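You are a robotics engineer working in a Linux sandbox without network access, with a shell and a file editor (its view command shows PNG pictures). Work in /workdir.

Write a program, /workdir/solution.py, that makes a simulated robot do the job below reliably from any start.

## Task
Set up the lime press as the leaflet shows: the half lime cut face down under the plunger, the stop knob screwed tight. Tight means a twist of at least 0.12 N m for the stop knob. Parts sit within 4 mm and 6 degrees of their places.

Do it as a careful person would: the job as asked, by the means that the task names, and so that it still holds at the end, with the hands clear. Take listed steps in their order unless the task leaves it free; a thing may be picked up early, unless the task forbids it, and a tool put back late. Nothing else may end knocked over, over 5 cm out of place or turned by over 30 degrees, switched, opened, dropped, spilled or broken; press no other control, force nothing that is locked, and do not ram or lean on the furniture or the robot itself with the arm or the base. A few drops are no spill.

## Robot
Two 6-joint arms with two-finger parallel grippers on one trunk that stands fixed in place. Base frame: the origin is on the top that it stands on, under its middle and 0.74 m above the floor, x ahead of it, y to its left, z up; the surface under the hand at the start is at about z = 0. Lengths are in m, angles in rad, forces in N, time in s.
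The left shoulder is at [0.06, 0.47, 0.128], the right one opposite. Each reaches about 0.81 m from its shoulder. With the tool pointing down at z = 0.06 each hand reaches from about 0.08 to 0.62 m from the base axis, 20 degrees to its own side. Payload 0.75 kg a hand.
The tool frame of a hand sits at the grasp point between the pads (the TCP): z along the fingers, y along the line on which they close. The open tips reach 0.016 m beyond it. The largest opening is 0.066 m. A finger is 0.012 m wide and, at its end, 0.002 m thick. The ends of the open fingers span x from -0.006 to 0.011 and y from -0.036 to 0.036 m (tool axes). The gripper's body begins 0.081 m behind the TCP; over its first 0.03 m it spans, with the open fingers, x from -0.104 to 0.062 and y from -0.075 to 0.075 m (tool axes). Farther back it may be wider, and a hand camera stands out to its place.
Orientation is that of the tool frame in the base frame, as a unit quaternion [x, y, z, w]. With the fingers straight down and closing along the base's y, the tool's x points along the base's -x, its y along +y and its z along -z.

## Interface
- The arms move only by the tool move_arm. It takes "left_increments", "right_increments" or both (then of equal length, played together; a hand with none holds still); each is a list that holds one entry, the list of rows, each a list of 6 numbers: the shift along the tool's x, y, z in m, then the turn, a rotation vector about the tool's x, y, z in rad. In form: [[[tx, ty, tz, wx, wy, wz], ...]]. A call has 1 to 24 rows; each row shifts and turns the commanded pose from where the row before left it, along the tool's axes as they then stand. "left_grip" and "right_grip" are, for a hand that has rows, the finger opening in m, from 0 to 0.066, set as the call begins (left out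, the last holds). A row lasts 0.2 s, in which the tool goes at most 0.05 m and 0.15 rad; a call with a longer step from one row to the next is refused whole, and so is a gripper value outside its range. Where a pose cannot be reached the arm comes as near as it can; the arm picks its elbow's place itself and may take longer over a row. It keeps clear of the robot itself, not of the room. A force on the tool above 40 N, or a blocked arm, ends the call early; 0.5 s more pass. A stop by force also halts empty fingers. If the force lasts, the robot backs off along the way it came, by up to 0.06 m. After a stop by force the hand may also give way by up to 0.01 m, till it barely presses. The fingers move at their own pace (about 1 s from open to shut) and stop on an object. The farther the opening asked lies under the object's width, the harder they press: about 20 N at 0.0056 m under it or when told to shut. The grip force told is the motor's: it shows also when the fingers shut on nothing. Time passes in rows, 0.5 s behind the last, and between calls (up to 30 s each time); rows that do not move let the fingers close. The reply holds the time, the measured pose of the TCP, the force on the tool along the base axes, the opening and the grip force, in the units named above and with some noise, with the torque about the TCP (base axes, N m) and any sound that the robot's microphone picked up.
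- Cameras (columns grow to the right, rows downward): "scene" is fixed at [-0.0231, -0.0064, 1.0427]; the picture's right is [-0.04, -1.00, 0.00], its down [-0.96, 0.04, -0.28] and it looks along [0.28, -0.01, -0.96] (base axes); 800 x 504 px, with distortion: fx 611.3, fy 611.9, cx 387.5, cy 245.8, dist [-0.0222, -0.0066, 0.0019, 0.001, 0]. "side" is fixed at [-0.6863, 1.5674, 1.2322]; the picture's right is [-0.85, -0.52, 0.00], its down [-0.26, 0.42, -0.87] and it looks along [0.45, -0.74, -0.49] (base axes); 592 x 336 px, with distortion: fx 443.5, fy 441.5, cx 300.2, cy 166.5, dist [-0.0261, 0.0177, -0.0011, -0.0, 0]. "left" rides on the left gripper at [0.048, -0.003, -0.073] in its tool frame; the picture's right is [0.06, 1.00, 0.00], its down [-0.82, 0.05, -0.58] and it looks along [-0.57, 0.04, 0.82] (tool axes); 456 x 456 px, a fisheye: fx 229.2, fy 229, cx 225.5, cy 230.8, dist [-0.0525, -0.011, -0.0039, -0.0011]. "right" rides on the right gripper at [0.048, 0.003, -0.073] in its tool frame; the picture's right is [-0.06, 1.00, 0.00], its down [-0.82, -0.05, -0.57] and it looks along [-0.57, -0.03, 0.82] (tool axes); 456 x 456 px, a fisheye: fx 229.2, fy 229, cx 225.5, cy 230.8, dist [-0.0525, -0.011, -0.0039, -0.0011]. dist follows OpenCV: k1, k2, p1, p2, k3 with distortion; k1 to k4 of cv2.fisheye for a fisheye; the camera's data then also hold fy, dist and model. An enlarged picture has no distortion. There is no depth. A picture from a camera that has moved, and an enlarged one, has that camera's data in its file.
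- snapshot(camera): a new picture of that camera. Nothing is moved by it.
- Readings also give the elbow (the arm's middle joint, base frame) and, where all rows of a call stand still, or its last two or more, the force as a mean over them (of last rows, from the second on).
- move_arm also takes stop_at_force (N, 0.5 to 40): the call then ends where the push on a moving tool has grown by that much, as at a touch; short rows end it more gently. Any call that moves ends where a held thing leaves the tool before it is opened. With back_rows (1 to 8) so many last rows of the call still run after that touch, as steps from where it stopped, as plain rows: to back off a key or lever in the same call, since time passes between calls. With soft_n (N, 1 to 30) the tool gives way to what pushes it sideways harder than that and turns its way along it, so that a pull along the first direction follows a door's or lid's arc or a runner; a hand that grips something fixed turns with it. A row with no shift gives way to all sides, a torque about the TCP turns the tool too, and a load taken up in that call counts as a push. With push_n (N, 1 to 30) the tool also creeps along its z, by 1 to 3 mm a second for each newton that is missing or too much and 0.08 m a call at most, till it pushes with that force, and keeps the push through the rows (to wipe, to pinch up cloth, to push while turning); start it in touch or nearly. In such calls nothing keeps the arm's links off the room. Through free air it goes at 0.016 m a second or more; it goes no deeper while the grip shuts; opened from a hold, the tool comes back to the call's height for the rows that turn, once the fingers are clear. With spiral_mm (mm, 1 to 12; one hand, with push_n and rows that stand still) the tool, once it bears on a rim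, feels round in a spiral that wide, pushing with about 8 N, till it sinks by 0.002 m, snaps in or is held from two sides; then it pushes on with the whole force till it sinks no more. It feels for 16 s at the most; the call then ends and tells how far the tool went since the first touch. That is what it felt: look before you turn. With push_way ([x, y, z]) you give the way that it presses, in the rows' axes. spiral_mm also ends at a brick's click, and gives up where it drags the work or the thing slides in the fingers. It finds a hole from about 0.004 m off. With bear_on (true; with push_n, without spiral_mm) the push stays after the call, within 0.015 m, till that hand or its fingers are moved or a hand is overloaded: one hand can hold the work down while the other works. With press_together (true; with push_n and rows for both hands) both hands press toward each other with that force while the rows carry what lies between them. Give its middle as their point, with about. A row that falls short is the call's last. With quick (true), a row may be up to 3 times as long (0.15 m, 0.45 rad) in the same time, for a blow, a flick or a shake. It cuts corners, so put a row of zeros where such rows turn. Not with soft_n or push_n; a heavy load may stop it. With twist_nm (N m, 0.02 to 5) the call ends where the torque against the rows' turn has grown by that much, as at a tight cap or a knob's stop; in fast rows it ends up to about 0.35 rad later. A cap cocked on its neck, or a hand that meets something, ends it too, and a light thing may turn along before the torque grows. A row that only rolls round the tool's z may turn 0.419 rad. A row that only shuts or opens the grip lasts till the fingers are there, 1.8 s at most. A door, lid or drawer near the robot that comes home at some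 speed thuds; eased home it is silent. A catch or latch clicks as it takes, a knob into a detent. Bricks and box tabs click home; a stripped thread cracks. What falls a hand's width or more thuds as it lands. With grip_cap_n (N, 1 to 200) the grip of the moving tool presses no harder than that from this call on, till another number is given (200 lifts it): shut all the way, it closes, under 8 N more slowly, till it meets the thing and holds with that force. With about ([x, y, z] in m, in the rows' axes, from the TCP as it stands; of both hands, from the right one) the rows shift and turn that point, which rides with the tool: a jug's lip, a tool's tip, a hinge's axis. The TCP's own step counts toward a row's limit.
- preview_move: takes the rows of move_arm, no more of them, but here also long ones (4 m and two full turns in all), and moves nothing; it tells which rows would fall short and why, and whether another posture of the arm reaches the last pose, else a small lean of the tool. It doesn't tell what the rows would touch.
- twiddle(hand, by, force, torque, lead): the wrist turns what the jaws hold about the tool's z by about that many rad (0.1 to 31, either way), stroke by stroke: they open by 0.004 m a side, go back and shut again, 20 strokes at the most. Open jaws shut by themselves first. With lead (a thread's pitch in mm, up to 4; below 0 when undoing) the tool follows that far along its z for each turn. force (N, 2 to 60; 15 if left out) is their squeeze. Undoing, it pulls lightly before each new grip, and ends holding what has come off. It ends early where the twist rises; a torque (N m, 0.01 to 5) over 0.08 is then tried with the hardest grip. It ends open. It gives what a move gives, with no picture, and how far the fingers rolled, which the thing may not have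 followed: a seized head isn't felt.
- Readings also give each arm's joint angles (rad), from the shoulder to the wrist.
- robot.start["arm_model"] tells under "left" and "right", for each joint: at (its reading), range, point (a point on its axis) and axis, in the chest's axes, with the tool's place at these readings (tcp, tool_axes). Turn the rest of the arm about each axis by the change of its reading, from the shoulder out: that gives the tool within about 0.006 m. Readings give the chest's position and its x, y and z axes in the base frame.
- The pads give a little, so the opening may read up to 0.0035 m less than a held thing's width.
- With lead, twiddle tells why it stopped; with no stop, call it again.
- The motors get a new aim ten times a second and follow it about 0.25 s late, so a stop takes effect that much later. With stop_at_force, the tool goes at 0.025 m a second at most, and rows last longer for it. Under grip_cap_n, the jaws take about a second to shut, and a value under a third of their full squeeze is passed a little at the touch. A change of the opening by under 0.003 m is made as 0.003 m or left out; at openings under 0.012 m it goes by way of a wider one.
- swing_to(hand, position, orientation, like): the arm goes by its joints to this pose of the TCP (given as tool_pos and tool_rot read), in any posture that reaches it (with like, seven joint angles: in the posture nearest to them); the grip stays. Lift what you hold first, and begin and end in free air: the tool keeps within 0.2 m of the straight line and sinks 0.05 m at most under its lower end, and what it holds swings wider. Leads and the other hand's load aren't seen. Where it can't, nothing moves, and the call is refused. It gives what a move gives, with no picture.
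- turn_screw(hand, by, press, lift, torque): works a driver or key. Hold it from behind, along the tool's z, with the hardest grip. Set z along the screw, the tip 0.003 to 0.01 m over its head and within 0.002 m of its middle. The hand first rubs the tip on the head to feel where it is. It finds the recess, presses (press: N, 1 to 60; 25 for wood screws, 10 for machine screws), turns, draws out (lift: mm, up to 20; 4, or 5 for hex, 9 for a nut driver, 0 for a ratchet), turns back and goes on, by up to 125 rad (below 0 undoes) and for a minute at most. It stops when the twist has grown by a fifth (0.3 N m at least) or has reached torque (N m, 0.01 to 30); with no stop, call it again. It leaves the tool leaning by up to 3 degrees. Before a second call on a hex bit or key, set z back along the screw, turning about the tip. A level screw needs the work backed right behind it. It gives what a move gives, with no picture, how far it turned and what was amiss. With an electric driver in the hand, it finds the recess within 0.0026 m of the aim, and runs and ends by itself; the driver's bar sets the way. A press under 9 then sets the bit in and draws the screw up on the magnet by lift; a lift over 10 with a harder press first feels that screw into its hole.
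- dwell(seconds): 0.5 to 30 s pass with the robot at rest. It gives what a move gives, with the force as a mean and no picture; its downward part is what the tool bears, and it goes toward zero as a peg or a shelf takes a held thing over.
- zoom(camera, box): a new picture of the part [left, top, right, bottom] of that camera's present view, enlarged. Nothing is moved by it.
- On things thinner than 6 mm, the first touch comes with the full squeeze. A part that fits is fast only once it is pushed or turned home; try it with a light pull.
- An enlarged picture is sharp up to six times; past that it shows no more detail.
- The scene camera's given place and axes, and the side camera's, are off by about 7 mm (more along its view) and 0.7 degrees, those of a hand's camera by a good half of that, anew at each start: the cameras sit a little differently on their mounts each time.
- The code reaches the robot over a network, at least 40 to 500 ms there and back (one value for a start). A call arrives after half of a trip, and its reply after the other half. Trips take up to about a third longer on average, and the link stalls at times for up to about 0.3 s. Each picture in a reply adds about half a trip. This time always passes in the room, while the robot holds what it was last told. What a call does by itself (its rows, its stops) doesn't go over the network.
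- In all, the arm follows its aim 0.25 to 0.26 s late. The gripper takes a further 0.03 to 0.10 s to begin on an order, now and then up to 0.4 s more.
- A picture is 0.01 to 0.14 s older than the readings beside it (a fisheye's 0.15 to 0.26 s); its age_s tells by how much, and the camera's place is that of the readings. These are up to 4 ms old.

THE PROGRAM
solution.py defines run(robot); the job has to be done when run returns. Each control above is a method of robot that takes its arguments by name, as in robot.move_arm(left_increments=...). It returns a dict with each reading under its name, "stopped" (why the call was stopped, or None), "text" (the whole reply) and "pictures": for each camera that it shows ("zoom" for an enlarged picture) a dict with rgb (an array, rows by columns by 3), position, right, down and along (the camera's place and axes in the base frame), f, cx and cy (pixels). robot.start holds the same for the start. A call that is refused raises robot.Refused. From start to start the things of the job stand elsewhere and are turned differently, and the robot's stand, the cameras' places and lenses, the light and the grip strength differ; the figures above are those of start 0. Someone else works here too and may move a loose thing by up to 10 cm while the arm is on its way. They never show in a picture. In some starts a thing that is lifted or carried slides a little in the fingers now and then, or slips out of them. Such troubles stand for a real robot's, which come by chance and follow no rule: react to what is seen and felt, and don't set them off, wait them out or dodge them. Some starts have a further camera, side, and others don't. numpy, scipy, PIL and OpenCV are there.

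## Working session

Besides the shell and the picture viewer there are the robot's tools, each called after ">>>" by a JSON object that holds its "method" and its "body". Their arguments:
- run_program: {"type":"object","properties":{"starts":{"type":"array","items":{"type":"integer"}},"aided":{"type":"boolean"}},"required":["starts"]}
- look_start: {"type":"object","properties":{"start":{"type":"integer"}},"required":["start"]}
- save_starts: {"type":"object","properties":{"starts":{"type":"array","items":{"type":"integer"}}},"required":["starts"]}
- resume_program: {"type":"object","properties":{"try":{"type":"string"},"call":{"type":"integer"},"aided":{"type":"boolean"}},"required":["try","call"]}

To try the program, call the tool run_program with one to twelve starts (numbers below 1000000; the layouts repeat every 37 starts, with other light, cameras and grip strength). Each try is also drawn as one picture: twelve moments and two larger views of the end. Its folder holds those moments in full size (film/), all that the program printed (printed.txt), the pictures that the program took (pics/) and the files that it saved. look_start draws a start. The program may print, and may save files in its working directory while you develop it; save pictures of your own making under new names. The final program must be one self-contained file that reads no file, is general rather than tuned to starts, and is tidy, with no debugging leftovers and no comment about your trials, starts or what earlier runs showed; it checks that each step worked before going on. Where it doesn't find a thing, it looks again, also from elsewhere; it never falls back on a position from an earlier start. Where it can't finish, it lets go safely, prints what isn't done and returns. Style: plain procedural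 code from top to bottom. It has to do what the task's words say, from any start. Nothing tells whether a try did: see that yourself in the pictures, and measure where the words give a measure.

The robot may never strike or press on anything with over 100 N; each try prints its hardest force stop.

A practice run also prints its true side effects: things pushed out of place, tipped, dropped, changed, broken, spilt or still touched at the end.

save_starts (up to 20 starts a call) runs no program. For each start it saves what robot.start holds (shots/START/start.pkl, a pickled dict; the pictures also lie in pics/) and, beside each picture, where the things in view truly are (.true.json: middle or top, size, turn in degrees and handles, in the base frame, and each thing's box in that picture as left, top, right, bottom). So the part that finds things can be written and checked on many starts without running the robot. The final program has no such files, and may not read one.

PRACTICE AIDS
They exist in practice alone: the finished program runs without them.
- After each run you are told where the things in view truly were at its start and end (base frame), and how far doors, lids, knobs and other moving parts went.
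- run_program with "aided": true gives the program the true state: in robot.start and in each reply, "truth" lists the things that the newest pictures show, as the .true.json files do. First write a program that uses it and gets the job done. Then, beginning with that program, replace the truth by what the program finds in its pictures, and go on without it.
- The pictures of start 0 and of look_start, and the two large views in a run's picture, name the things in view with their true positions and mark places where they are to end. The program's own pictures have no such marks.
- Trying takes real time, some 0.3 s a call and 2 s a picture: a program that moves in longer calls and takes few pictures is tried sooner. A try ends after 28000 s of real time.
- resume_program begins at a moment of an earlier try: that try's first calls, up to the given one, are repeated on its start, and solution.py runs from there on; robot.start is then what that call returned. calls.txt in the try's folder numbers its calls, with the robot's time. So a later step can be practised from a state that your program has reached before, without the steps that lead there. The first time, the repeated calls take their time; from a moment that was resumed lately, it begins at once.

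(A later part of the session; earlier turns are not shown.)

```bash
cd /workdir && ls runs | tail -26 && ls runs/085_start579 && head -c 2500 runs/085_start579/calls.txt && sed -n 1384,1820p solution.py
```

```text
081_start557
083_start550
084_start550
084_start556
084_start558
084_start559
084_start560
084_start561
084_start562
084_start563
084_start564
084_start565
084_start566
084_start567
085_start568
085_start569
085_start570
085_start571
085_start572
085_start573
085_start574
085_start575
085_start576
085_start577
085_start578
085_start579
calls.txt
film
film.png
pics
printed.txt
solution.py
1 2.5 s move_arm
2 8.0 s move_arm
3 9.3 s move_arm
4 10.2 s swing_to
5 11.8 s move_arm
6 13.7 s move_arm
7 14.6 s swing_to
8 14.8 s snapshot
9 15.2 s snapshot
10 18.6 s zoom
11 20.1 s snapshot
12 20.4 s snapshot
13 21.5 s zoom
14 23.0 s zoom
15 25.7 s zoom
16 27.8 s zoom
17 29.6 s zoom
18 31.1 s zoom
19 37.9 s move_arm
20 38.1 s snapshot
21 47.3 s move_arm
22 48.4 s move_arm
23 48.6 s snapshot
24 57.0 s move_arm
25 62.5 s move_arm
26 63.4 s move_arm
27 63.6 s snapshot
28 64.8 s snapshot
29 65.1 s zoom
30 65.9 s zoom
31 68.0 s move_arm
32 77.0 s move_arm
33 77.2 s snapshot
34 83.6 s move_arm
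35 83.8 s snapshot
36 86.1 s move_arm
37 87.9 s move_arm
38 90.6 s move_arm
39 92.3 s move_arm
40 95.0 s move_arm
41 95.2 s snapshot
42 106.6 s move_arm
43 112.1 s move_arm
44 117.6 s move_arm
45 119.8 s move_arm
46 120.0 s snapshot
47 123.2 s move_arm
48 125.7 s move_arm
49 125.9 s snapshot
50 128.9 s move_arm
51 130.6 s move_arm
52 133.1 s move_arm
53 133.3 s snapshot
54 135.7 s move_arm
55 137.2 s move_arm
56 147.6 s move_arm
57 153.1 s move_arm
58 158.1 s move_arm
59 158.2 s snapshot
60 164.1 s move_arm
61 164.3 s snapshot
62 166.7 s move_arm
63 168.4 s move_arm
64 170.6 s move_arm
65 172.1 s move_arm
66 174.6 s move_arm
67 174.8 s snapshot
68 183.2 s move_arm
69 188.7 s move_arm
70 191.8 s move_arm
71 192.0 s snapshot
72 195.0 s move_arm
73 197.5 s move_arm
74 197.7 s snapshot
75 201.2 s move_arm
76 202.9 s move_arm
77 205.5 s move_arm
78 205.7 s snapshot
79 208.2 s move_arm
80 218.2 s move_arm
81 223.7 s move_arm
82 229.2 s move_arm
83 231.1 s move_arm
84 231.3 s snapshot
85 237.9 s move_arm
86 238.1 s snapshot
87 240.2 s move_arm
88 242.0 s move_arm
89 244.1 s move_arm
90 245.6 s move_arm
91 248.1 s move_arm
92 248.3 s snapshot
93 256.6 s move_arm
94 259.1 s move_arm
95 259.3 s snapshot
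96 263.1 s move_arm
97 265.8 s move_arm
98 266.0 s snapshot
99 269.5 s move_arm
100 271.0 s move_arm
101 272.8 s move_arm
102 275.3 s move_arm
103 275.5 s snapshot
104 277.7 s move_arm
105 286.5 s move_arm
106 288.0 s move_arm
107 288.2 s snapshot
108 288.8 s zoom
109 295.7 s move_arm
110 295.9 s snapshot
111 296.4 s zoom
112 298.5 s move_arm
113 300.2 s move_arm
114 303.9 s move_arm
115 305.5 s move_arm
116 308.0 s move_arm
117 308.2 s snapshot
118 308.6 s zoom
119 316.9 s move_arm
120 320.7 s move_arm
121 320.9 s snapshot
122 322.3 s zoom
123 326.1 s move_arm
124 326.3 s snapshot
125 327.8 s zoom
126 331.1 s move_arm
127 332.8 s move_arm
128 335.3 s move_arm
129 335.5 s snapshotdef holding(hand):
    return abs(opening(hand) / MM - GRIPS[arms[hand]["held"][0]][1] + 1.5) < 4.5


def let_go(hand):
    """Opens the fingers and draws the hand up. Where a rim keeps them from opening, it tries a little higher."""
    name, held = arms[hand]["held"]
    width, lost = min(max(GRIPS[name][1], opening(hand) / MM) + 9, 66) * MM, not holding(hand)
    for _ in range(3):
        set_fingers(hand, width)
        if opening(hand) > width - 2.5 * MM:
            break
        set_fingers(hand, 0, GRIPS[name][2])
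        glide(hand, shifted(true_tool(hand), 3 * MM * UP), 1.5 * MM)
    believe(name, true_tool(hand) @ held, doubt_of(2.5 * MM, 4 * DEG))
    if lost:
        del belief[name]
    arms[hand]["held"] = None
    glide(hand, lifted(true_tool(hand), HOVER), 5 * MM)


def lower(hand, goal, gap_left):
    """Lowers the held part till it hangs just over its seat, and no farther than lets the fingers open."""
    skin, things = hand_skin(opening(hand) + 6 * MM), solids()

    def is_tight(tool):
        return clearances(hand, joints_for(hand, tool), skin, things).min() < 2 * MM

    while gap_left < 8 * MM and is_tight(shifted(goal, gap_left * UP)):
        gap_left += 0.5 * MM
    goal = shifted(goal, gap_left * UP)
    glide(hand, goal, 2.5 * MM, touching=True)
    short = true_tool(hand)[2, 3] - goal[2, 3]
    if short > 1.5 * MM:
        glide(hand, shifted(goal, -min(short, 5 * MM) * UP), 2.5 * MM, touching=True)
    for _ in range(3):
        if true_tool(hand)[2, 3] < goal[2, 3] - 0.8 * MM and is_tight(true_tool(hand)):
            glide(hand, shifted(goal, 1 * MM * UP), 1.5 * MM)
    return holding(hand)


def put_down(hand):
    """Empties the hand: what it still holds is left on a free spot, as nearly upright as can be."""
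    for _ in range(3):
        name, held = arms[hand]["held"]
        goal = best_rest(hand, name, inverse(held), free_spots(name))[1] if holding(hand) else None
        if goal is not None and travel(hand, shifted(goal, HOVER * UP)):
            check_hold(hand)
            if np.linalg.norm(gap(held, arms[hand]["held"][1]) * [1, 1, 1, 0.03, 0.03, 0.03]) < 4 * MM:
                lower(hand, goal, 0.5 * MM)
                break
    let_go(hand)


def pick(hand, name):
    """Takes up a part in a way that lets it be set in its place, or be turned upright if it has tumbled."""
    _, width, force = GRIPS[name]
    set_fingers(hand, (width + 20) * MM)
    for rise, play, lean in ((0.09, 5 * MM, 5 * DEG), (HOVER, 2 * MM, 0.5 * DEG)):
        cost, grip = best_grip(hand, name)
        if cost > (60 if rise == HOVER else 1e5):
            return False
        above = [lifted(belief[name] @ grip, r) for r in np.linspace(rise, HOVER, 4)]
        if not travel(hand, roomiest(hand, above)):
            return False
        loosen("board", doubt_of((1 * MM, 1 * MM, 0), (0, 0, 0.3 * DEG)))
        loosen(name, doubt_of((play, play, 0.2 * play), lean))
        view = take(hand)
        look(view, "board")
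        if not look(view, name, 20):
            return False
        if width < 50:
            look(close_up(view, middle_of(name, belief[name]), 0.04), name)
        rest_on_top(name)
    goal = belief[name] @ grip
    settle(hand, lifted(goal, HOVER), 2 * MM, 2)
    if not (glide(hand, lifted(goal, 11 * MM), 5 * MM) and glide(hand, goal, 3 * MM) and settle(hand, goal, 1.4 * MM)):
        return False
    above = lifted(true_tool(hand), HOVER)
    held = inverse(true_tool(hand)) @ belief[name]
    set_fingers(hand, 0, force)
    held[1, 3] -= carry(held, GRIPS[name][0] * MM * UP)[1]
    arms[hand]["held"] = name, held
    if not holding(hand):
        let_go(hand)
        return False
    if glide(hand, above, 5 * MM) and check_hold(hand):
        return True
    put_down(hand)
    return False


def check_hold(hand, guides=()):
    """Measures the held part and the things it is to be set on. Gives those of them all that it saw."""
    name, view = arms[hand]["held"][0], take(hand)
    if not (holding(hand) and look_at_held(view, hand)):
        return []
    seen = [guide for guide in guides if look(view, guide, 12)]
    if name in ("lime", "knob"):
        near = close_up(view, carry(belief[name], 5 * MM * UP), 0.033)
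        look_at_held(near, hand)
        if "strainer" in seen and name == "lime":
            look(near, "strainer")
    return [name] + seen


def bring(hand, name):
    """Brings the held part over its seat, checking both by eye. Gives the tool's pose for the part in its seat."""
    depth, guides, looks = SEATS[name][1] * MM, ["base"] + now["placed"][-2:], 0
    skin, step = hand_skin(min(GRIPS[name][1] + 9, 66) * MM), len(AZIMUTHS) // 2 if name == "bar" else 1
    for _ in range(8):
        grip = inverse(arms[hand]["held"][1])
        turn = heading(true_tool(hand)[:3, 1]) - heading((seat_of(name) @ grip)[:3, 1])
        goal = seat_of(name) @ pose_of(rot=rot_z(np.pi * round(turn / np.pi) if name == "bar" else turn)) @ grip
        above = shifted(goal, (depth + 7 * MM) * UP)
        if looks > 1 and is_near(hand, above, (0.3 + 0.7 * looks) * MM):
            return goal
        if is_near(hand, above, 14 * MM) and in_reach(hand, above):
            settle(hand, above, 1.2 * MM, 2)
        else:
            costs = costs_round(hand, seat_of(name), grip, depth + 12 * MM, skin, solids(), step)
            goal = seat_of(name) @ pose_of(rot=rot_z(AZIMUTHS[::step][np.argmin(costs)])) @ grip
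            cramped = costs.min() > 200 or clearances(hand, joints_for(hand, goal), HAND_SKIN, solids()).min() < -2 * MM
            if cramped or not travel(hand, shifted(goal, (depth + 16 * MM) * UP)):
                return None
        seen = check_hold(hand, guides)
        if not seen:
            return None
        looks += len(seen) > 1
    return None


def start_on_thread(hand, goal):
    """Presses the held knob over the post's tip, feeling round for it if need be. Tells whether it went on."""
    low = shifted(goal, -4 * MM * UP)
    glide(hand, shifted(goal, 7 * MM * UP), 2.5 * MM)
    glide(hand, low, 1.5 * MM, touching=True)
    for radius in (0, 1.5 * MM, 2.5 * MM, 3.5 * MM):
        if radius:
            ring = [shifted(low, radius * rot_z(a)[:, 0]) for a in np.arange(20) * np.pi / 10] + [low]
            follow(hand, [joints_for(hand, pose) for pose in ring], touching=True)
        if true_tool(hand)[2, 3] < goal[2, 3] + 2.4 * MM:
            break
    return bool(check_hold(hand, ["base", "bar"])) and abs(belief["knob"][2, 3] - seat_of("knob")[2, 3]) < 2.6 * MM


def see_in_place(hand, name, play=1 * MM):
    """Looks for a part where it belongs, and tells whether it is thereabouts."""
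    view = take(hand)
    follow_base(view, play)
    seat = seat_of(name)
    if name == "knob":
        believe(name, shifted(seat, -3 * MM * UP), doubt_of((1 * MM, 1 * MM, 3 * MM), 0.5 * DEG))
        view = close_up(view, carry(seat, 12 * MM * UP), 0.035)
    else:
        facing = heading(belief[name][:3, 0]) if name in belief else heading(seat[:3, 0])
        aside = 6 * MM if name == "lime" else 3 * MM
        believe(name, pose_of(seat[:3, 3], rot_z(facing)), doubt_of((aside, aside, 3 * MM), 4 * DEG))
    tie(name, np.diag([1, 1, 1, 0, 0, 0]) @ np.eye(len(spread))[block("base")])
    return look(view, name, 20)


def is_seated(name, aside=3.6 * MM):
    miss = belief[name][:3, 3] - seat_of(name)[:3, 3]
    high_enough = miss[2] > (-9 if name == "knob" else -2.5) * MM
    return (np.linalg.norm(miss[:2]) < aside and miss[2] < 2.5 * MM and high_enough
            and angle_between(belief[name][:3, 2], UP) < (8 if name == "lime" else 5) * DEG)


def lies_in_strainer(name):
    return name == "lime" and not is_tumbled(name) and np.linalg.norm(gap(belief[name], seat_of(name))[:3]) < 11 * MM


def centre_lime(hand):
    """A lime that lies in the strainer offers no grip. If a closer look shows it off centre, the fingers push it to
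    the middle, closing just over the rim. Tells whether it sits then."""
    set_fingers(hand, 66 * MM)
    rise = 8 * MM
    for aside in np.array([2, 2.4, 3, 3.6]) * MM:
        seat, choices = seat_of("lime"), []
        across = 8 * np.cos(AZIMUTHS - heading((inverse(seat) @ belief["lime"])[:3, 3]))**2
        for tilt in np.arange(0, 46, 15) * DEG:
            grip = shifted(grip_on("lime", 0, tilt), (rise + 5 * MM * np.sin(tilt)) * UP)
            costs = costs_round(hand, seat, grip, HOVER, hand_skin(66 * MM), solids(["lime"])) + across
            choices.append((costs.min(), pose_of(rot=rot_z(AZIMUTHS[np.argmin(costs)])) @ grip))
        cost, grip = min(choices, key=lambda choice: choice[0])
        if cost > 60 or not (travel(hand, lifted(seat @ grip, HOVER)) and see_in_place(hand, "lime")):
            return False
        if is_seated("lime", aside):
            return True
        goal = seat_of("lime") @ grip
        if glide(hand, lifted(goal, 11 * MM), 5 * MM) and glide(hand, goal, 3 * MM) and settle(hand, goal, 1 * MM):
            set_fingers(hand, 36 * MM, GRIPS["lime"][2])
            if opening(hand) > 44 * MM:
                rise += 2 * MM
            set_fingers(hand, 66 * MM)
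        glide(hand, lifted(true_tool(hand), HOVER), 5 * MM)
    return False


def set_in_place(name):
    """Puts one part in its place with the right hand, and looks whether it sits there. A part that has tumbled is
    only turned and put down again."""
    tumbled = is_tumbled(name)
    if lies_in_strainer(name):
        return centre_lime("right")
    if is_seated(name):
        return True
    if not pick("right", name):
        return False
    goal = None if tumbled else bring("right", name)
    fall = (3.5 if name == "lime" else 1.2) * MM
    if goal is None or not (start_on_thread("right", goal) if name == "knob" else lower("right", goal, fall)):
        put_down("right")
        return False
    let_go("right")
    if not see_in_place("right", name):
        return False
    if lies_in_strainer(name):
        return is_seated(name, 2 * MM) or centre_lime("right")
    return is_seated(name)


def study(name, spot):
    """Looks closely, from one side and if need be from the other, how a part lies on a spot."""
    for side in (0.9, -0.9):
        travel("right", lookout("right", spot[:3, 3] + 0.02 * UP, 0.2, side))
        view = take("right")
        follow_base(view, 1 * MM)
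        near = close_up(view, spot[:3, 3] + 0.02 * UP, 0.8 * np.abs(skin_of(name)).max() + 0.025)
        if make_out(near, name, spot) and lowest_point(name, belief[name])[2] > spot[2, 3] - 8 * MM:
            return True
    belief.pop(name, None)
    return False


def relocate(name):
    """Looks for a part on the table, then on the press, then on the table again from nearer by."""
    for attempts in (1, 0, 5):
        if not attempts:
            if study(name, seat_of(name)):
                return
            continue
        park("right")
        if find([name], attempts, fallen=True):
            pose = belief[name]
            if study(name, pose_of(ground_under(middle_of(name, pose)), rot_z(heading(pose[:3, 0])))):
                rest_on_top(name)
                return


def take_stock():
    """After a setback: sees where the base now is, whether the last part placed still sits, and where the next is."""
    park("right")
    view = take("scene")
    if not follow_base(view, 25 * MM, 60):
        follow_base(view, 40 * MM, 200)
    loosen("board", doubt_of((10 * MM, 10 * MM, 0), (0, 0, 3 * DEG)))
    look(view, "board", 20)
    top = belief[STACK[len(now["placed"])]][:3, 3]
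    for side in (0.4, -0.4):
        travel("right", lookout("right", np.r_[top[:2], max(top[2], 0.1)], 0.24, side))
        if all(see_in_place("right", name, 4 * MM) and is_seated(name) for name in now["placed"][-1:]):
            break
    else:
        belief.pop(now["placed"].pop())
        return
    follow_base(take("right"), 4 * MM)
    for name in STACK[len(now["placed"]) + 1:][:1]:
        relocate(name)


# ---------------------------------------------------------------- screwing the stop knob down

STROKE = 2.6
TIGHT = 0.12


def screwing_pose(hand, tilt):
    """The pose at which a stroke begins: the tool's axis through the knob's head, the wrist rolled back."""
    head = carry(belief["knob"], 20 * MM * UP)
    rot = pointing(heading(head - SHOULDER[hand]), tilt) @ rot_z(-STROKE)
    return pose_of(head - 6 * MM * rot[:, 2], rot)


def screwing_plan(hands):
    """The one of these hands that can best turn the knob, and the least lean with which it reaches there."""
    skin, things, choices = hand_skin(44 * MM), solids(["knob"]), []
    for hand in hands:
        for tilt in np.arange(0, 25) * DEG:
            tool = screwing_pose(hand, tilt)
            cost = awkwardness(hand, [tool, shifted(tool, 25 * MM * UP)], skin, things)
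            choices.append((cost + 12 * tilt + 0.3 * (hand == "left"), hand, tilt))
    return min(choices)[1:]


def roll(hand, angle, step, **options):
    """Turns the last joint alone to this angle."""
    start = arms[hand]["command"]
    count = int(abs(angle - start[5]) / step) + 1
    return send(hand, list(np.linspace(start, np.r_[start[:5], angle], count + 1)[1:]), **options)


def twist(hand, count):
    """The mean of so many readings of the torque on the last joint, with its friction."""
    felt = []
    for _ in range(count):
        felt.append(-true_tool(hand)[:3, 2] @ now["reading"][hand + "_ft_torque"])
        send(hand, [])
    return np.mean(felt)


def false_twist(hand):
    """How much of the torque may come from the pads' rocking on the knob, when the hand leans."""
    return 0.25 * angle_between(true_tool(hand)[:3, 2], -UP)


def bear_down(hand, depth):
    """Presses the knob down, which keeps the base from sliding and lets the hand follow the thread."""
    glide(hand, shifted(true_tool(hand), -depth * UP), 2 * MM, touching=True)


def on_knob(hand):
    return 18 * MM < opening(hand) < 31 * MM


def grip_knob(hand):
    """Centres the open fingers on the knob, looking from above and again from round it, and shuts them lightly."""
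    for play in (5 * MM, 1 * MM):
        if not see_in_place(hand, "knob", play):
            return False
        goal = screwing_pose(*screwing_plan([hand]))
        settle(hand, goal, 0.9 * MM)
    if is_near(hand, goal, 5 * MM):
        set_fingers(hand, 0, 12)
    return on_knob(hand)


def leave_knob(hand):
    """Draws the fingers back off the knob and opens them. If they have lost it, they open only once they are clear."""
    if on_knob(hand):
        set_fingers(hand, 42 * MM)
    glide(hand, true_tool(hand) @ pose_of(-25 * MM * UP), 5 * MM)
    set_fingers(hand, 42 * MM)


def runs_freely(hand, idle):
    """Turns the knob through one stroke, or till it resists. Adds the twists felt on the way to the idle ones."""
    bear_down(hand, 8 * MM)
    while arms[hand]["command"][5] < STROKE - 0.1:
        through = roll(hand, min(arms[hand]["command"][5] + 1.3, STROKE), 0.06, twist_nm=0.06 + false_twist(hand))
        felt = twist(hand, 3)
        if not (through and on_knob(hand)) or felt > 0.1 + false_twist(hand):
            return False
        idle.append(felt)
    return True


def wring(hand, idle):
    """Turns on a little with the hardest grip. Gives the twist that this took, beyond the idle one."""
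    set_fingers(hand, 0)
    bear_down(hand, 14 * MM)
    idle += false_twist(hand)
    for _ in range(11):
        roll(hand, min(arms[hand]["command"][5] + 0.04, JOINT_HIGH[5]), 0.02)
        felt = twist(hand, 5) - idle
        if felt > 1.7 * TIGHT:
            break
    return (felt + twist(hand, 5) - idle) / 2


def screw_down(hand):
    """Turns the knob stroke by stroke, till it is at the foot of the thread and tight in two grips running."""
    idle, free, firm = [0.04], True, 0
    for _ in range(16):
        gripped = grip_knob(hand)
        free = gripped and free and runs_freely(hand, idle)
        if not free and on_knob(hand):
            free = wring(hand, np.mean(idle)) < 1.15 * TIGHT
            firm = 0 if free else firm + 1
        leave_knob(hand)
        if not gripped or firm > 1 and belief["knob"][2, 3] < seat_of("knob")[2, 3] - 4.5 * MM:
            return gripped
        roll(hand, -STROKE, 0.13)
    return False


def tighten():
    """Screws the knob tight with the hand that suits, and takes that hand away."""
    hand, tight = screwing_plan(SHOULDER)[0], False
    if hand == "right" or park("right") and calibrate(hand):
        set_fingers(hand, 42 * MM)
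        tight = travel(hand, shifted(screwing_pose(*screwing_plan([hand])), 25 * MM * UP)) and screw_down(hand)
    park(hand)
    return tight


# ---------------------------------------------------------------- the job

PARTS = ["lime", "collar", "bar", "knob", "strainer", "glass"]
SETBACKS = 16


def assemble():
    """Sets the parts in their places in the leaflet's order, from the first that is missing. Tells whether all sit."""
    for name in STACK[len(now["placed"]) + 1:]:
        if not (name in belief and set_in_place(name)):
            return False
        now["placed"].append(name)
    return True


def run(robot):
    begin(robot)
    if not all(park(hand) for hand in SHOULDER):
        print("Not done: could not take the hands out of the way; nothing was moved")
        return
    map_room()
    if not find(["board", "base"]):
        print("Not done: could not find the press and its board; nothing was moved")
        return
    map_room()
    find(PARTS, 1)
    if not calibrate("right"):
        park("right")
        print("Not done: the hand's camera could not make out the press; nothing was moved")
        return
    face_threaded_post("right")
    find(name for name in PARTS if name not in belief)
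    for _ in range(SETBACKS):
        if assemble() and tighten():
            return
        take_stock()
    park("right")
    print("Not done: the stop knob is not tight")
    for name in STACK[len(now["placed"]) + 1:]:
        print("Not done: the", name, "is not in its place")
```

```bash
cd /workdir/runs && for d in 084_* 085_*; do n=$(grep -c . $d/calls.txt); t=$(tail -1 $d/calls.txt | cut -d' ' -f2); sc=$(ls $d/pics | grep 'scene' | grep -v json | sed 's/_scene.*//' | tr '\n' ' '); echo "$d calls=$n t=$t printed=$(wc -c < $d/printed.txt) npics=$(ls $d/pics | grep -vc json) scene: $sc"; done; ls 085_start579/pics | head -30; cat 085_start579/printed.txt | head -20
```

```text
084_start550 calls=580 t=1176.0 printed=0 npics=125 scene: 000 011 012 014 015 156 165 
084_start556 calls=584 t=1232.6 printed=0 npics=113 scene: 000 010 011 013 014 
084_start558 calls=658 t=1492.6 printed=0 npics=155 scene: 000 008 009 011 012 268 279 287 325 333 
084_start559 calls=599 t=1260.1 printed=0 npics=130 scene: 000 009 010 012 013 092 101 185 193 
084_start560 calls=553 t=1123.5 printed=0 npics=115 scene: 000 008 009 011 012 
084_start561 calls=637 t=1306.3 printed=0 npics=130 scene: 000 009 010 012 013 592 
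084_start562 calls=518 t=1145.5 printed=0 npics=110 scene: 000 008 009 011 012 
084_start563 calls=640 t=1347.3 printed=0 npics=139 scene: 000 010 011 013 014 068 077 260 268 
084_start564 calls=655 t=1440.5 printed=0 npics=130 scene: 000 008 009 011 012 120 129 156 165 
084_start565 calls=594 t=1267.7 printed=0 npics=122 scene: 000 009 010 012 013 113 122 
084_start566 calls=562 t=1120.5 printed=0 npics=116 scene: 000 008 009 011 012 
084_start567 calls=614 t=1510.7 printed=0 npics=126 scene: 000 010 011 013 014 143 152 
085_start568 calls=549 t=1152.6 printed=0 npics=112 scene: 000 009 010 012 013 
085_start569 calls=536 t=1047.8 printed=0 npics=111 scene: 000 010 011 013 014 
085_start570 calls=619 t=1417.1 printed=0 npics=132 scene: 000 009 010 012 013 066 075 133 142 
085_start571 calls=522 t=1175.4 printed=0 npics=114 scene: 000 008 009 011 012 
085_start572 calls=553 t=1121.4 printed=0 npics=116 scene: 000 009 010 012 013 
085_start573 calls=552 t=1184.7 printed=0 npics=112 scene: 000 009 010 012 013 
085_start574 calls=586 t=1391.3 printed=0 npics=118 scene: 000 009 010 012 013 
085_start575 calls=557 t=1319.4 printed=0 npics=115 scene: 000 009 010 012 013 
085_start576 calls=542 t=1111.0 printed=0 npics=112 scene: 000 010 011 013 014 
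085_start577 calls=551 t=1129.3 printed=0 npics=121 scene: 000 008 009 011 012 166 175 
085_start578 calls=570 t=1214.3 printed=0 npics=119 scene: 000 009 010 012 013 
085_start579 calls=543 t=1158.4 printed=0 npics=111 scene: 000 010 011 013 014 
000_left.json
000_left.png
000_right.json
000_right.png
000_scene.json
000_scene.png
000_side.json
000_side.png
010_scene.json
010_scene.png
011_scene.json
011_scene.png
012_zoom.json
012_zoom.png
013_scene.json
013_scene.png
014_scene.json
014_scene.png
015_zoom.json
015_zoom.png
016_zoom.json
016_zoom.png
017_zoom.json
017_zoom.png
019_zoom.json
019_zoom.png
020_zoom.json
020_zoom.png
021_zoom.json
021_zoom.png
```

```bash
cd /workdir && cat > dev/setbacks_sheet.py <<'E'
import os, cv2, numpy as np
ev=[("084_start550",156),("084_start558",268),("084_start558",325),("084_start559",92),("084_start559",185),("084_start561",592),("084_start563",68),("084_start563",260),("084_start564",120),("084_start564",156),("084_start565",113),("084_start567",143),("085_start570",66),("085_start570",133),("085_start577",166)]
rows=[]
H=300
for d,n in ev:
    p=f"runs/{d}/pics"; fs=sorted(f for f in os.listdir(p) if f.endswith(".png"))
    hand=[f for f in fs if int(f[:3])<n and ("right" in f or "left" in f)][-2:]
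    sc=[f for f in fs if "scene" in f and int(f[:3])<=n][-2:]
    t=[]
    for f in [sc[0]]+hand+[sc[1]]:
        im=cv2.imread(f"{p}/{f}")
        if "scene" in f:
            h,w=im.shape[:2]; im=im[int(.05*h):int(.85*h), int(.2*w):int(.85*w)]
            im=cv2.resize(im,(400,H))
        else: im=cv2.resize(im,(H,H))
        cv2.putText(im,f"{d[-3:]} {f[:-4]}",(4,16),0,.55,(0,0,255),2); t.append(im)
    rows.append(np.hstack(t))
for i in range(3): cv2.imwrite(f"dev/setbacks_{i}.png",np.vstack(rows[5*i:5*i+5]))
E
python3 dev/setbacks_sheet.py
```

```text
(no output)
```

View /workdir/dev/setbacks_0.png

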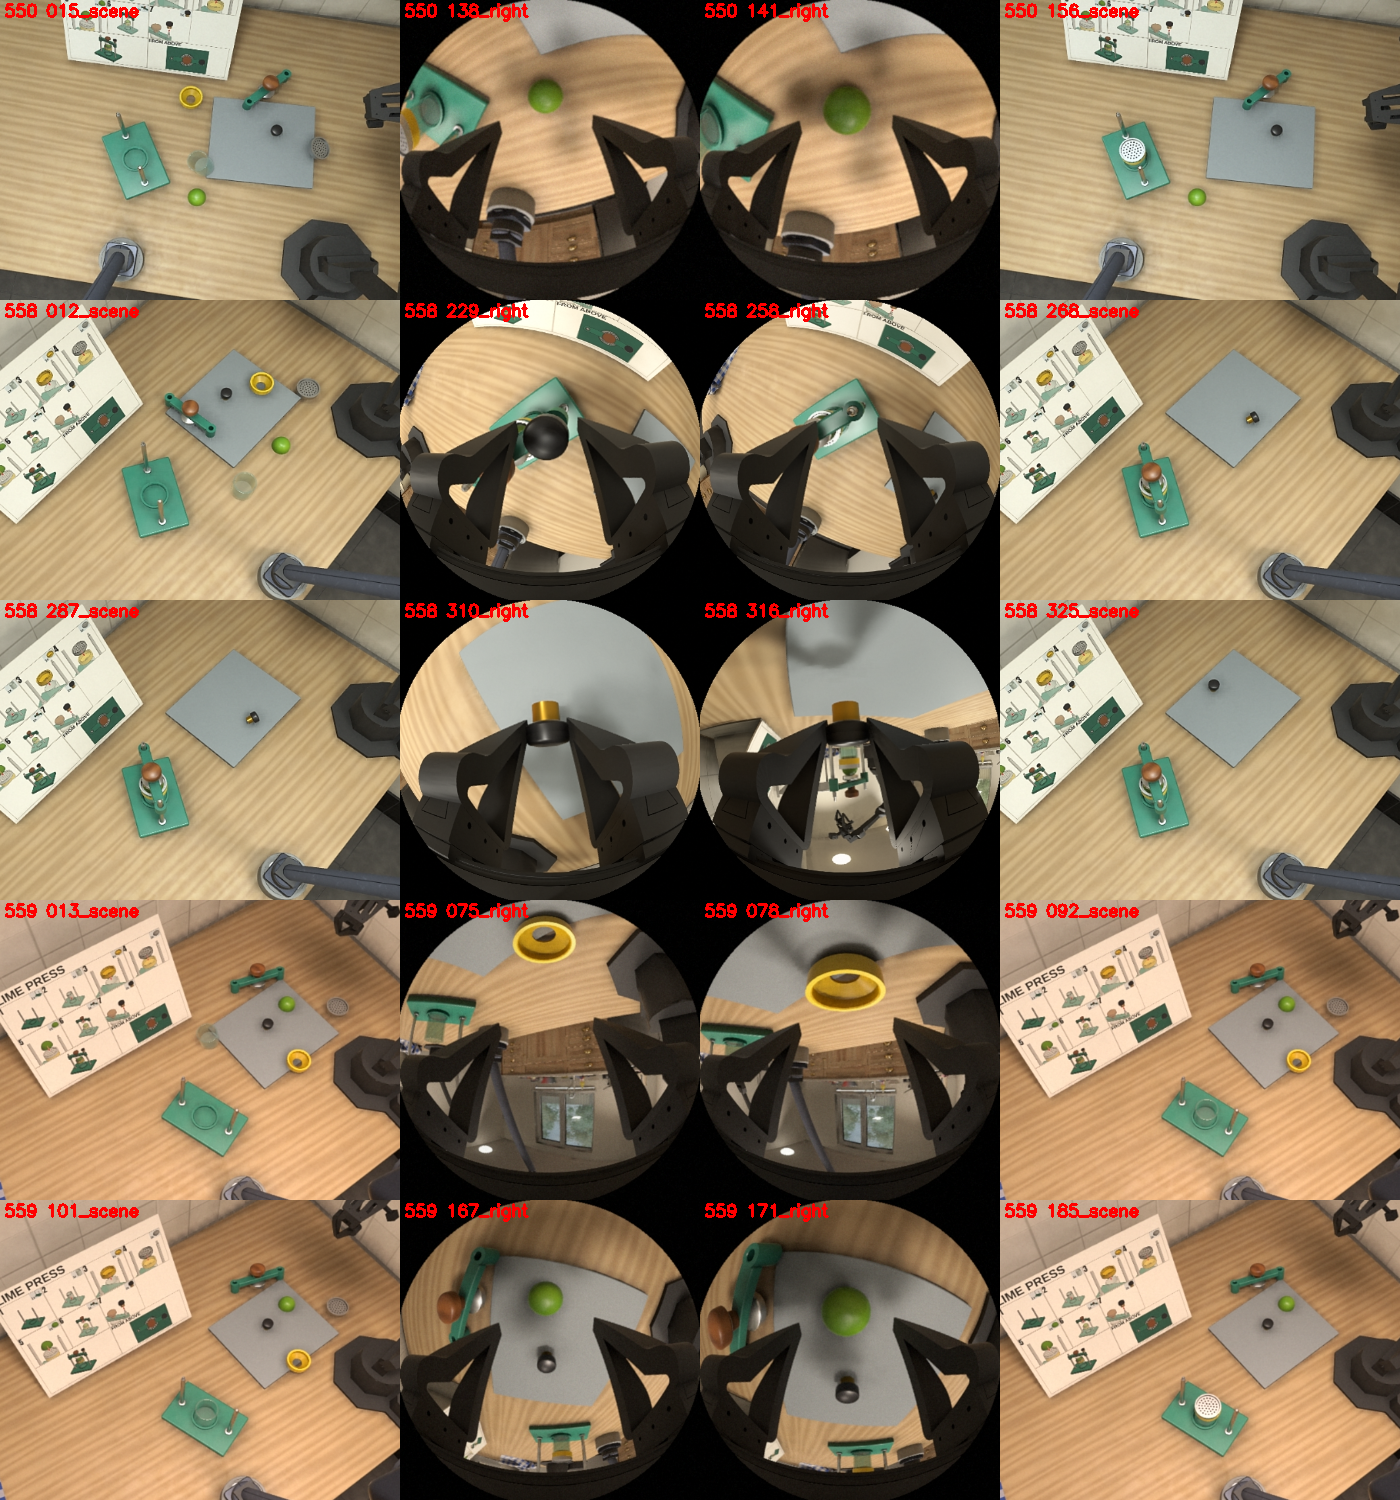

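View /workdir/dev/setbacks_1.png

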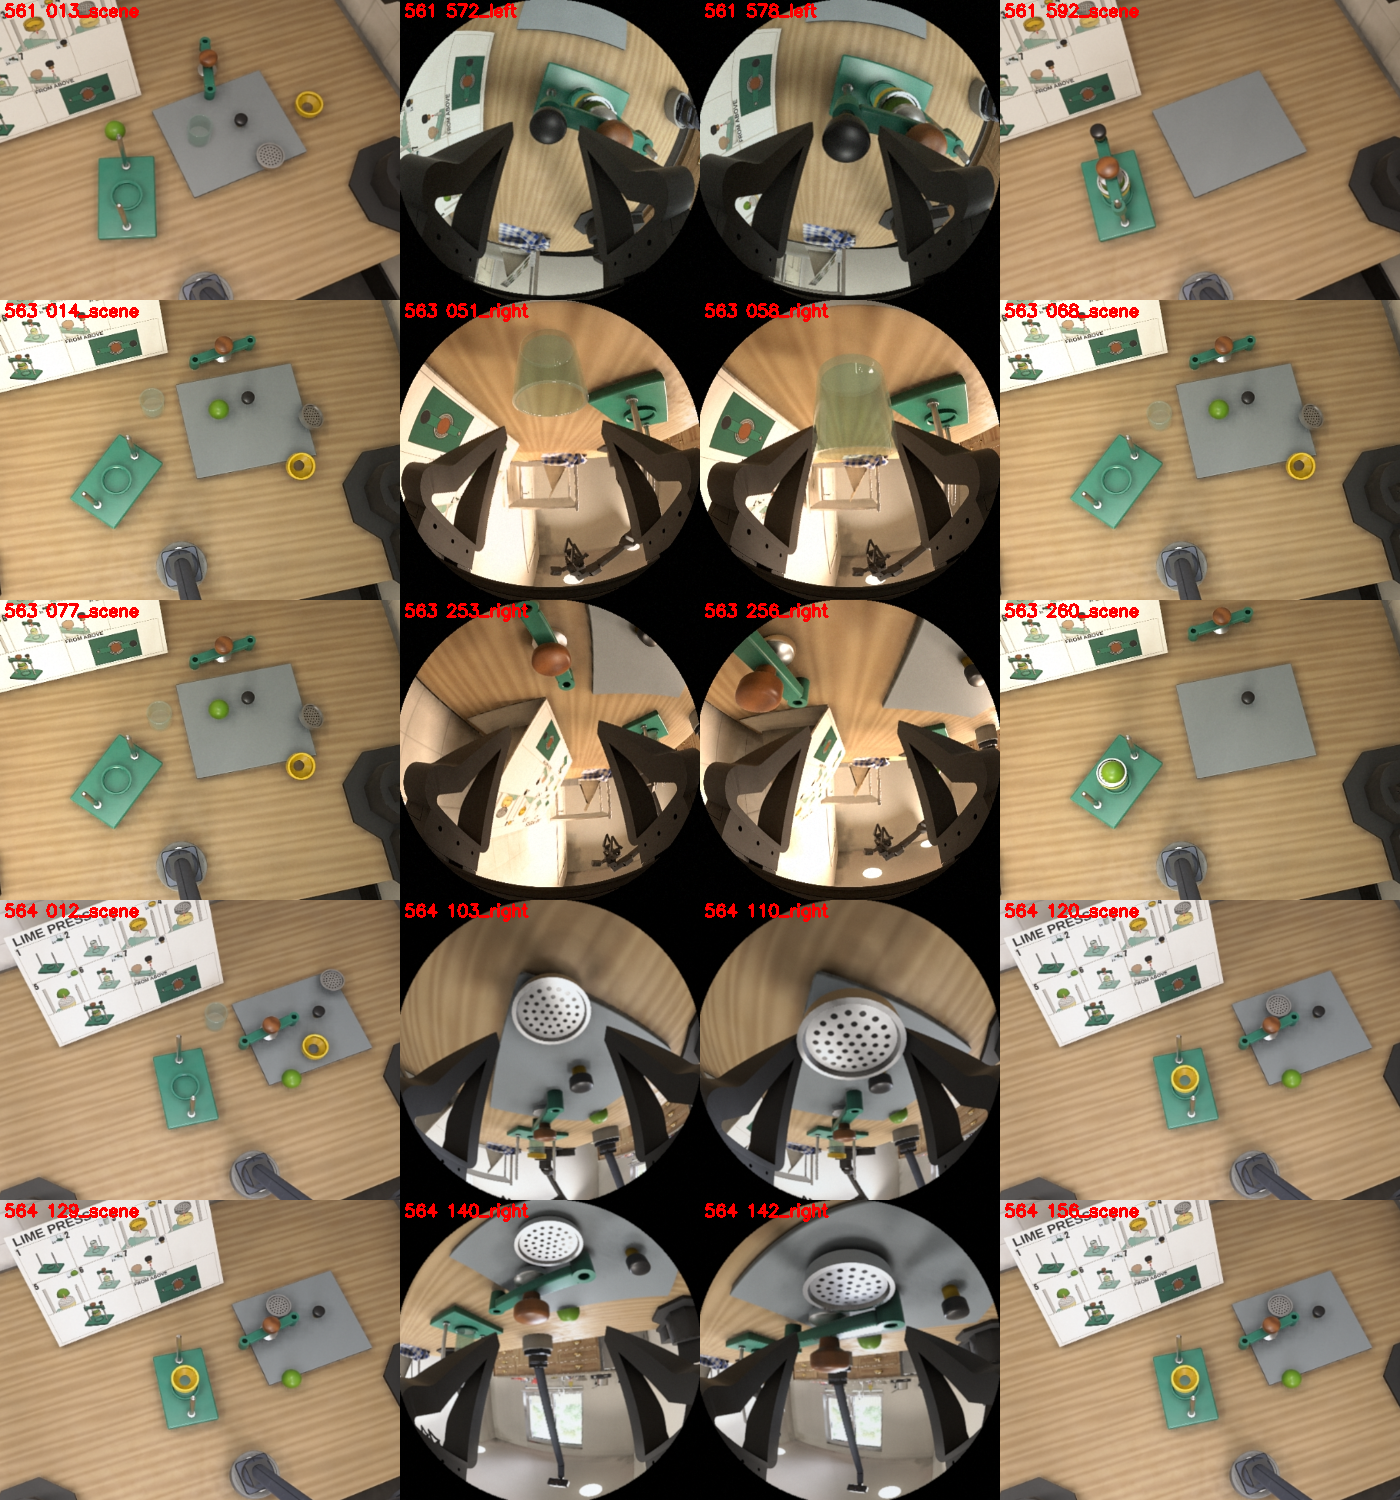

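View /workdir/dev/setbacks_2.png

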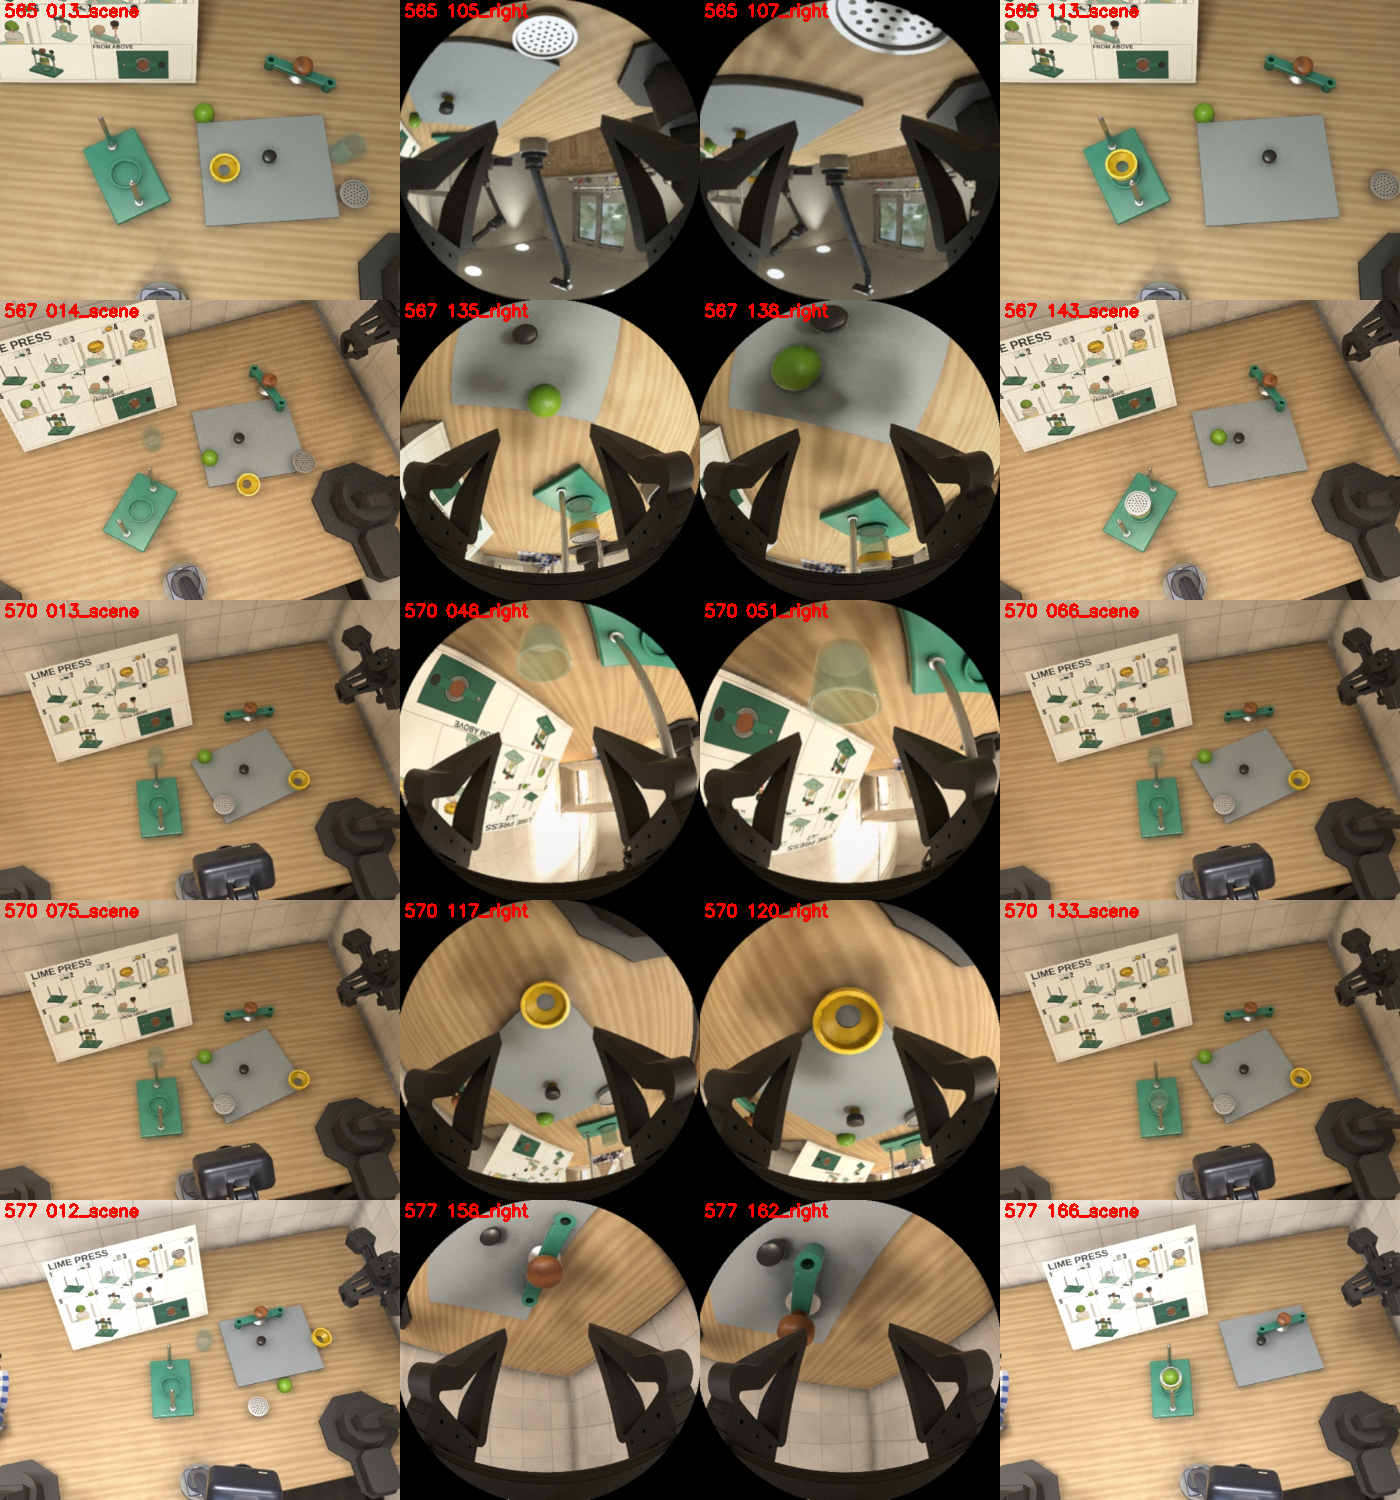

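```bash
cd /workdir/runs && echo 558; sed -n 222,268p 084_start558/calls.txt | tr '\n' ';'; echo; echo 563; sed -n 56,68p 084_start563/calls.txt | tr '\n' ';'; echo; echo 564; sed -n 108,120p 084_start564/calls.txt | tr '\n' ';'; echo; for e in "550 141,156" "559 78,92" "559 171,185" "564 142,156"; do set -- $e; echo $1; sed -n $2p 084_start$1/calls.txt | tr '\n' ';'; echo; done; for r in 51,66 120,133; do echo 570; sed -n ${r}p 085_start570/calls.txt | tr '\n' ';'; echo; done; cmp ../solution.py 085_start579/solution.py && echo unchanged
```

```text
558
222 515.2 s zoom;223 517.6 s move_arm;224 519.1 s move_arm;225 525.3 s move_arm;226 530.8 s move_arm;227 532.0 s move_arm;228 532.9 s swing_to;229 534.7 s move_arm;230 535.6 s swing_to;231 535.7 s snapshot;232 543.7 s move_arm;233 543.8 s snapshot;234 544.5 s zoom;235 551.6 s move_arm;236 553.7 s move_arm;237 553.8 s snapshot;238 554.4 s zoom;239 561.0 s move_arm;240 562.7 s move_arm;241 563.6 s swing_to;242 563.7 s snapshot;243 571.5 s move_arm;244 572.4 s move_arm;245 572.6 s snapshot;246 573.7 s snapshot;247 580.6 s move_arm;248 581.5 s move_arm;249 582.3 s swing_to;250 582.5 s snapshot;251 583.6 s zoom;252 595.3 s move_arm;253 598.5 s move_arm;254 598.7 s snapshot;255 599.3 s zoom;256 604.4 s move_arm;257 638.9 s move_arm;258 644.4 s move_arm;259 649.8 s move_arm;260 652.5 s move_arm;261 652.6 s snapshot;262 653.2 s zoom;263 679.9 s move_arm;264 680.0 s snapshot;265 680.5 s zoom;266 682.5 s move_arm;267 684.1 s move_arm;268 686.6 s move_arm;
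563
56 128.2 s move_arm;57 128.3 s snapshot;58 134.8 s move_arm;59 136.3 s move_arm;60 137.1 s swing_to;61 137.2 s snapshot;62 138.5 s zoom;63 148.8 s move_arm;64 151.0 s move_arm;65 151.1 s snapshot;66 151.7 s zoom;67 155.8 s move_arm;68 157.2 s move_arm;
564
108 276.1 s zoom;109 281.8 s move_arm;110 290.0 s move_arm;111 290.9 s move_arm;112 291.2 s snapshot;113 295.8 s move_arm;114 296.1 s snapshot;115 298.3 s move_arm;116 300.1 s move_arm;117 302.5 s move_arm;118 304.1 s move_arm;119 307.3 s move_arm;120 309.4 s move_arm;
550
141 344.2 s move_arm;142 352.9 s move_arm;143 353.0 s snapshot;144 353.4 s zoom;145 359.2 s move_arm;146 359.3 s snapshot;147 359.6 s zoom;148 361.5 s move_arm;149 363.1 s move_arm;150 365.5 s move_arm;151 368.7 s move_arm;152 370.1 s move_arm;153 372.5 s move_arm;154 372.6 s snapshot;155 372.8 s zoom;156 380.0 s move_arm;
559
78 196.8 s move_arm;79 197.6 s swing_to;80 197.8 s snapshot;81 199.0 s zoom;82 209.7 s move_arm;83 213.9 s move_arm;84 214.1 s snapshot;85 214.6 s zoom;86 221.2 s move_arm;87 228.0 s move_arm;88 228.1 s snapshot;89 235.2 s move_arm;90 235.3 s snapshot;91 237.6 s move_arm;92 239.3 s move_arm;
559
171 429.6 s move_arm;172 429.8 s snapshot;173 430.3 s zoom;174 432.3 s move_arm;175 433.9 s move_arm;176 437.0 s move_arm;177 438.4 s move_arm;178 440.9 s move_arm;179 441.0 s snapshot;180 441.3 s zoom;181 452.0 s move_arm;182 457.3 s move_arm;183 457.4 s snapshot;184 458.7 s zoom;185 459.4 s snapshot;
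564
142 375.1 s move_arm;143 375.4 s snapshot;144 379.8 s move_arm;145 380.0 s snapshot;146 382.3 s move_arm;147 384.0 s move_arm;148 386.6 s move_arm;149 388.8 s move_arm;150 390.4 s move_arm;151 393.0 s move_arm;152 393.2 s snapshot;153 401.1 s move_arm;154 406.7 s move_arm;155 409.6 s move_arm;156 409.9 s snapshot;
570
51 129.4 s snapshot;52 137.4 s move_arm;53 138.7 s move_arm;54 139.1 s snapshot;55 146.0 s move_arm;56 147.2 s move_arm;57 148.3 s swing_to;58 148.6 s snapshot;59 150.3 s zoom;60 160.6 s move_arm;61 163.8 s move_arm;62 164.1 s snapshot;63 165.1 s zoom;64 170.0 s move_arm;65 171.6 s move_arm;66 177.9 s move_arm;
570
120 316.7 s move_arm;121 325.9 s move_arm;122 326.2 s snapshot;123 333.0 s move_arm;124 333.3 s snapshot;125 335.9 s move_arm;126 337.7 s move_arm;127 339.9 s move_arm;128 341.6 s move_arm;129 344.2 s move_arm;130 344.6 s snapshot;131 353.0 s move_arm;132 358.0 s move_arm;133 358.4 s snapshot;
unchanged
```

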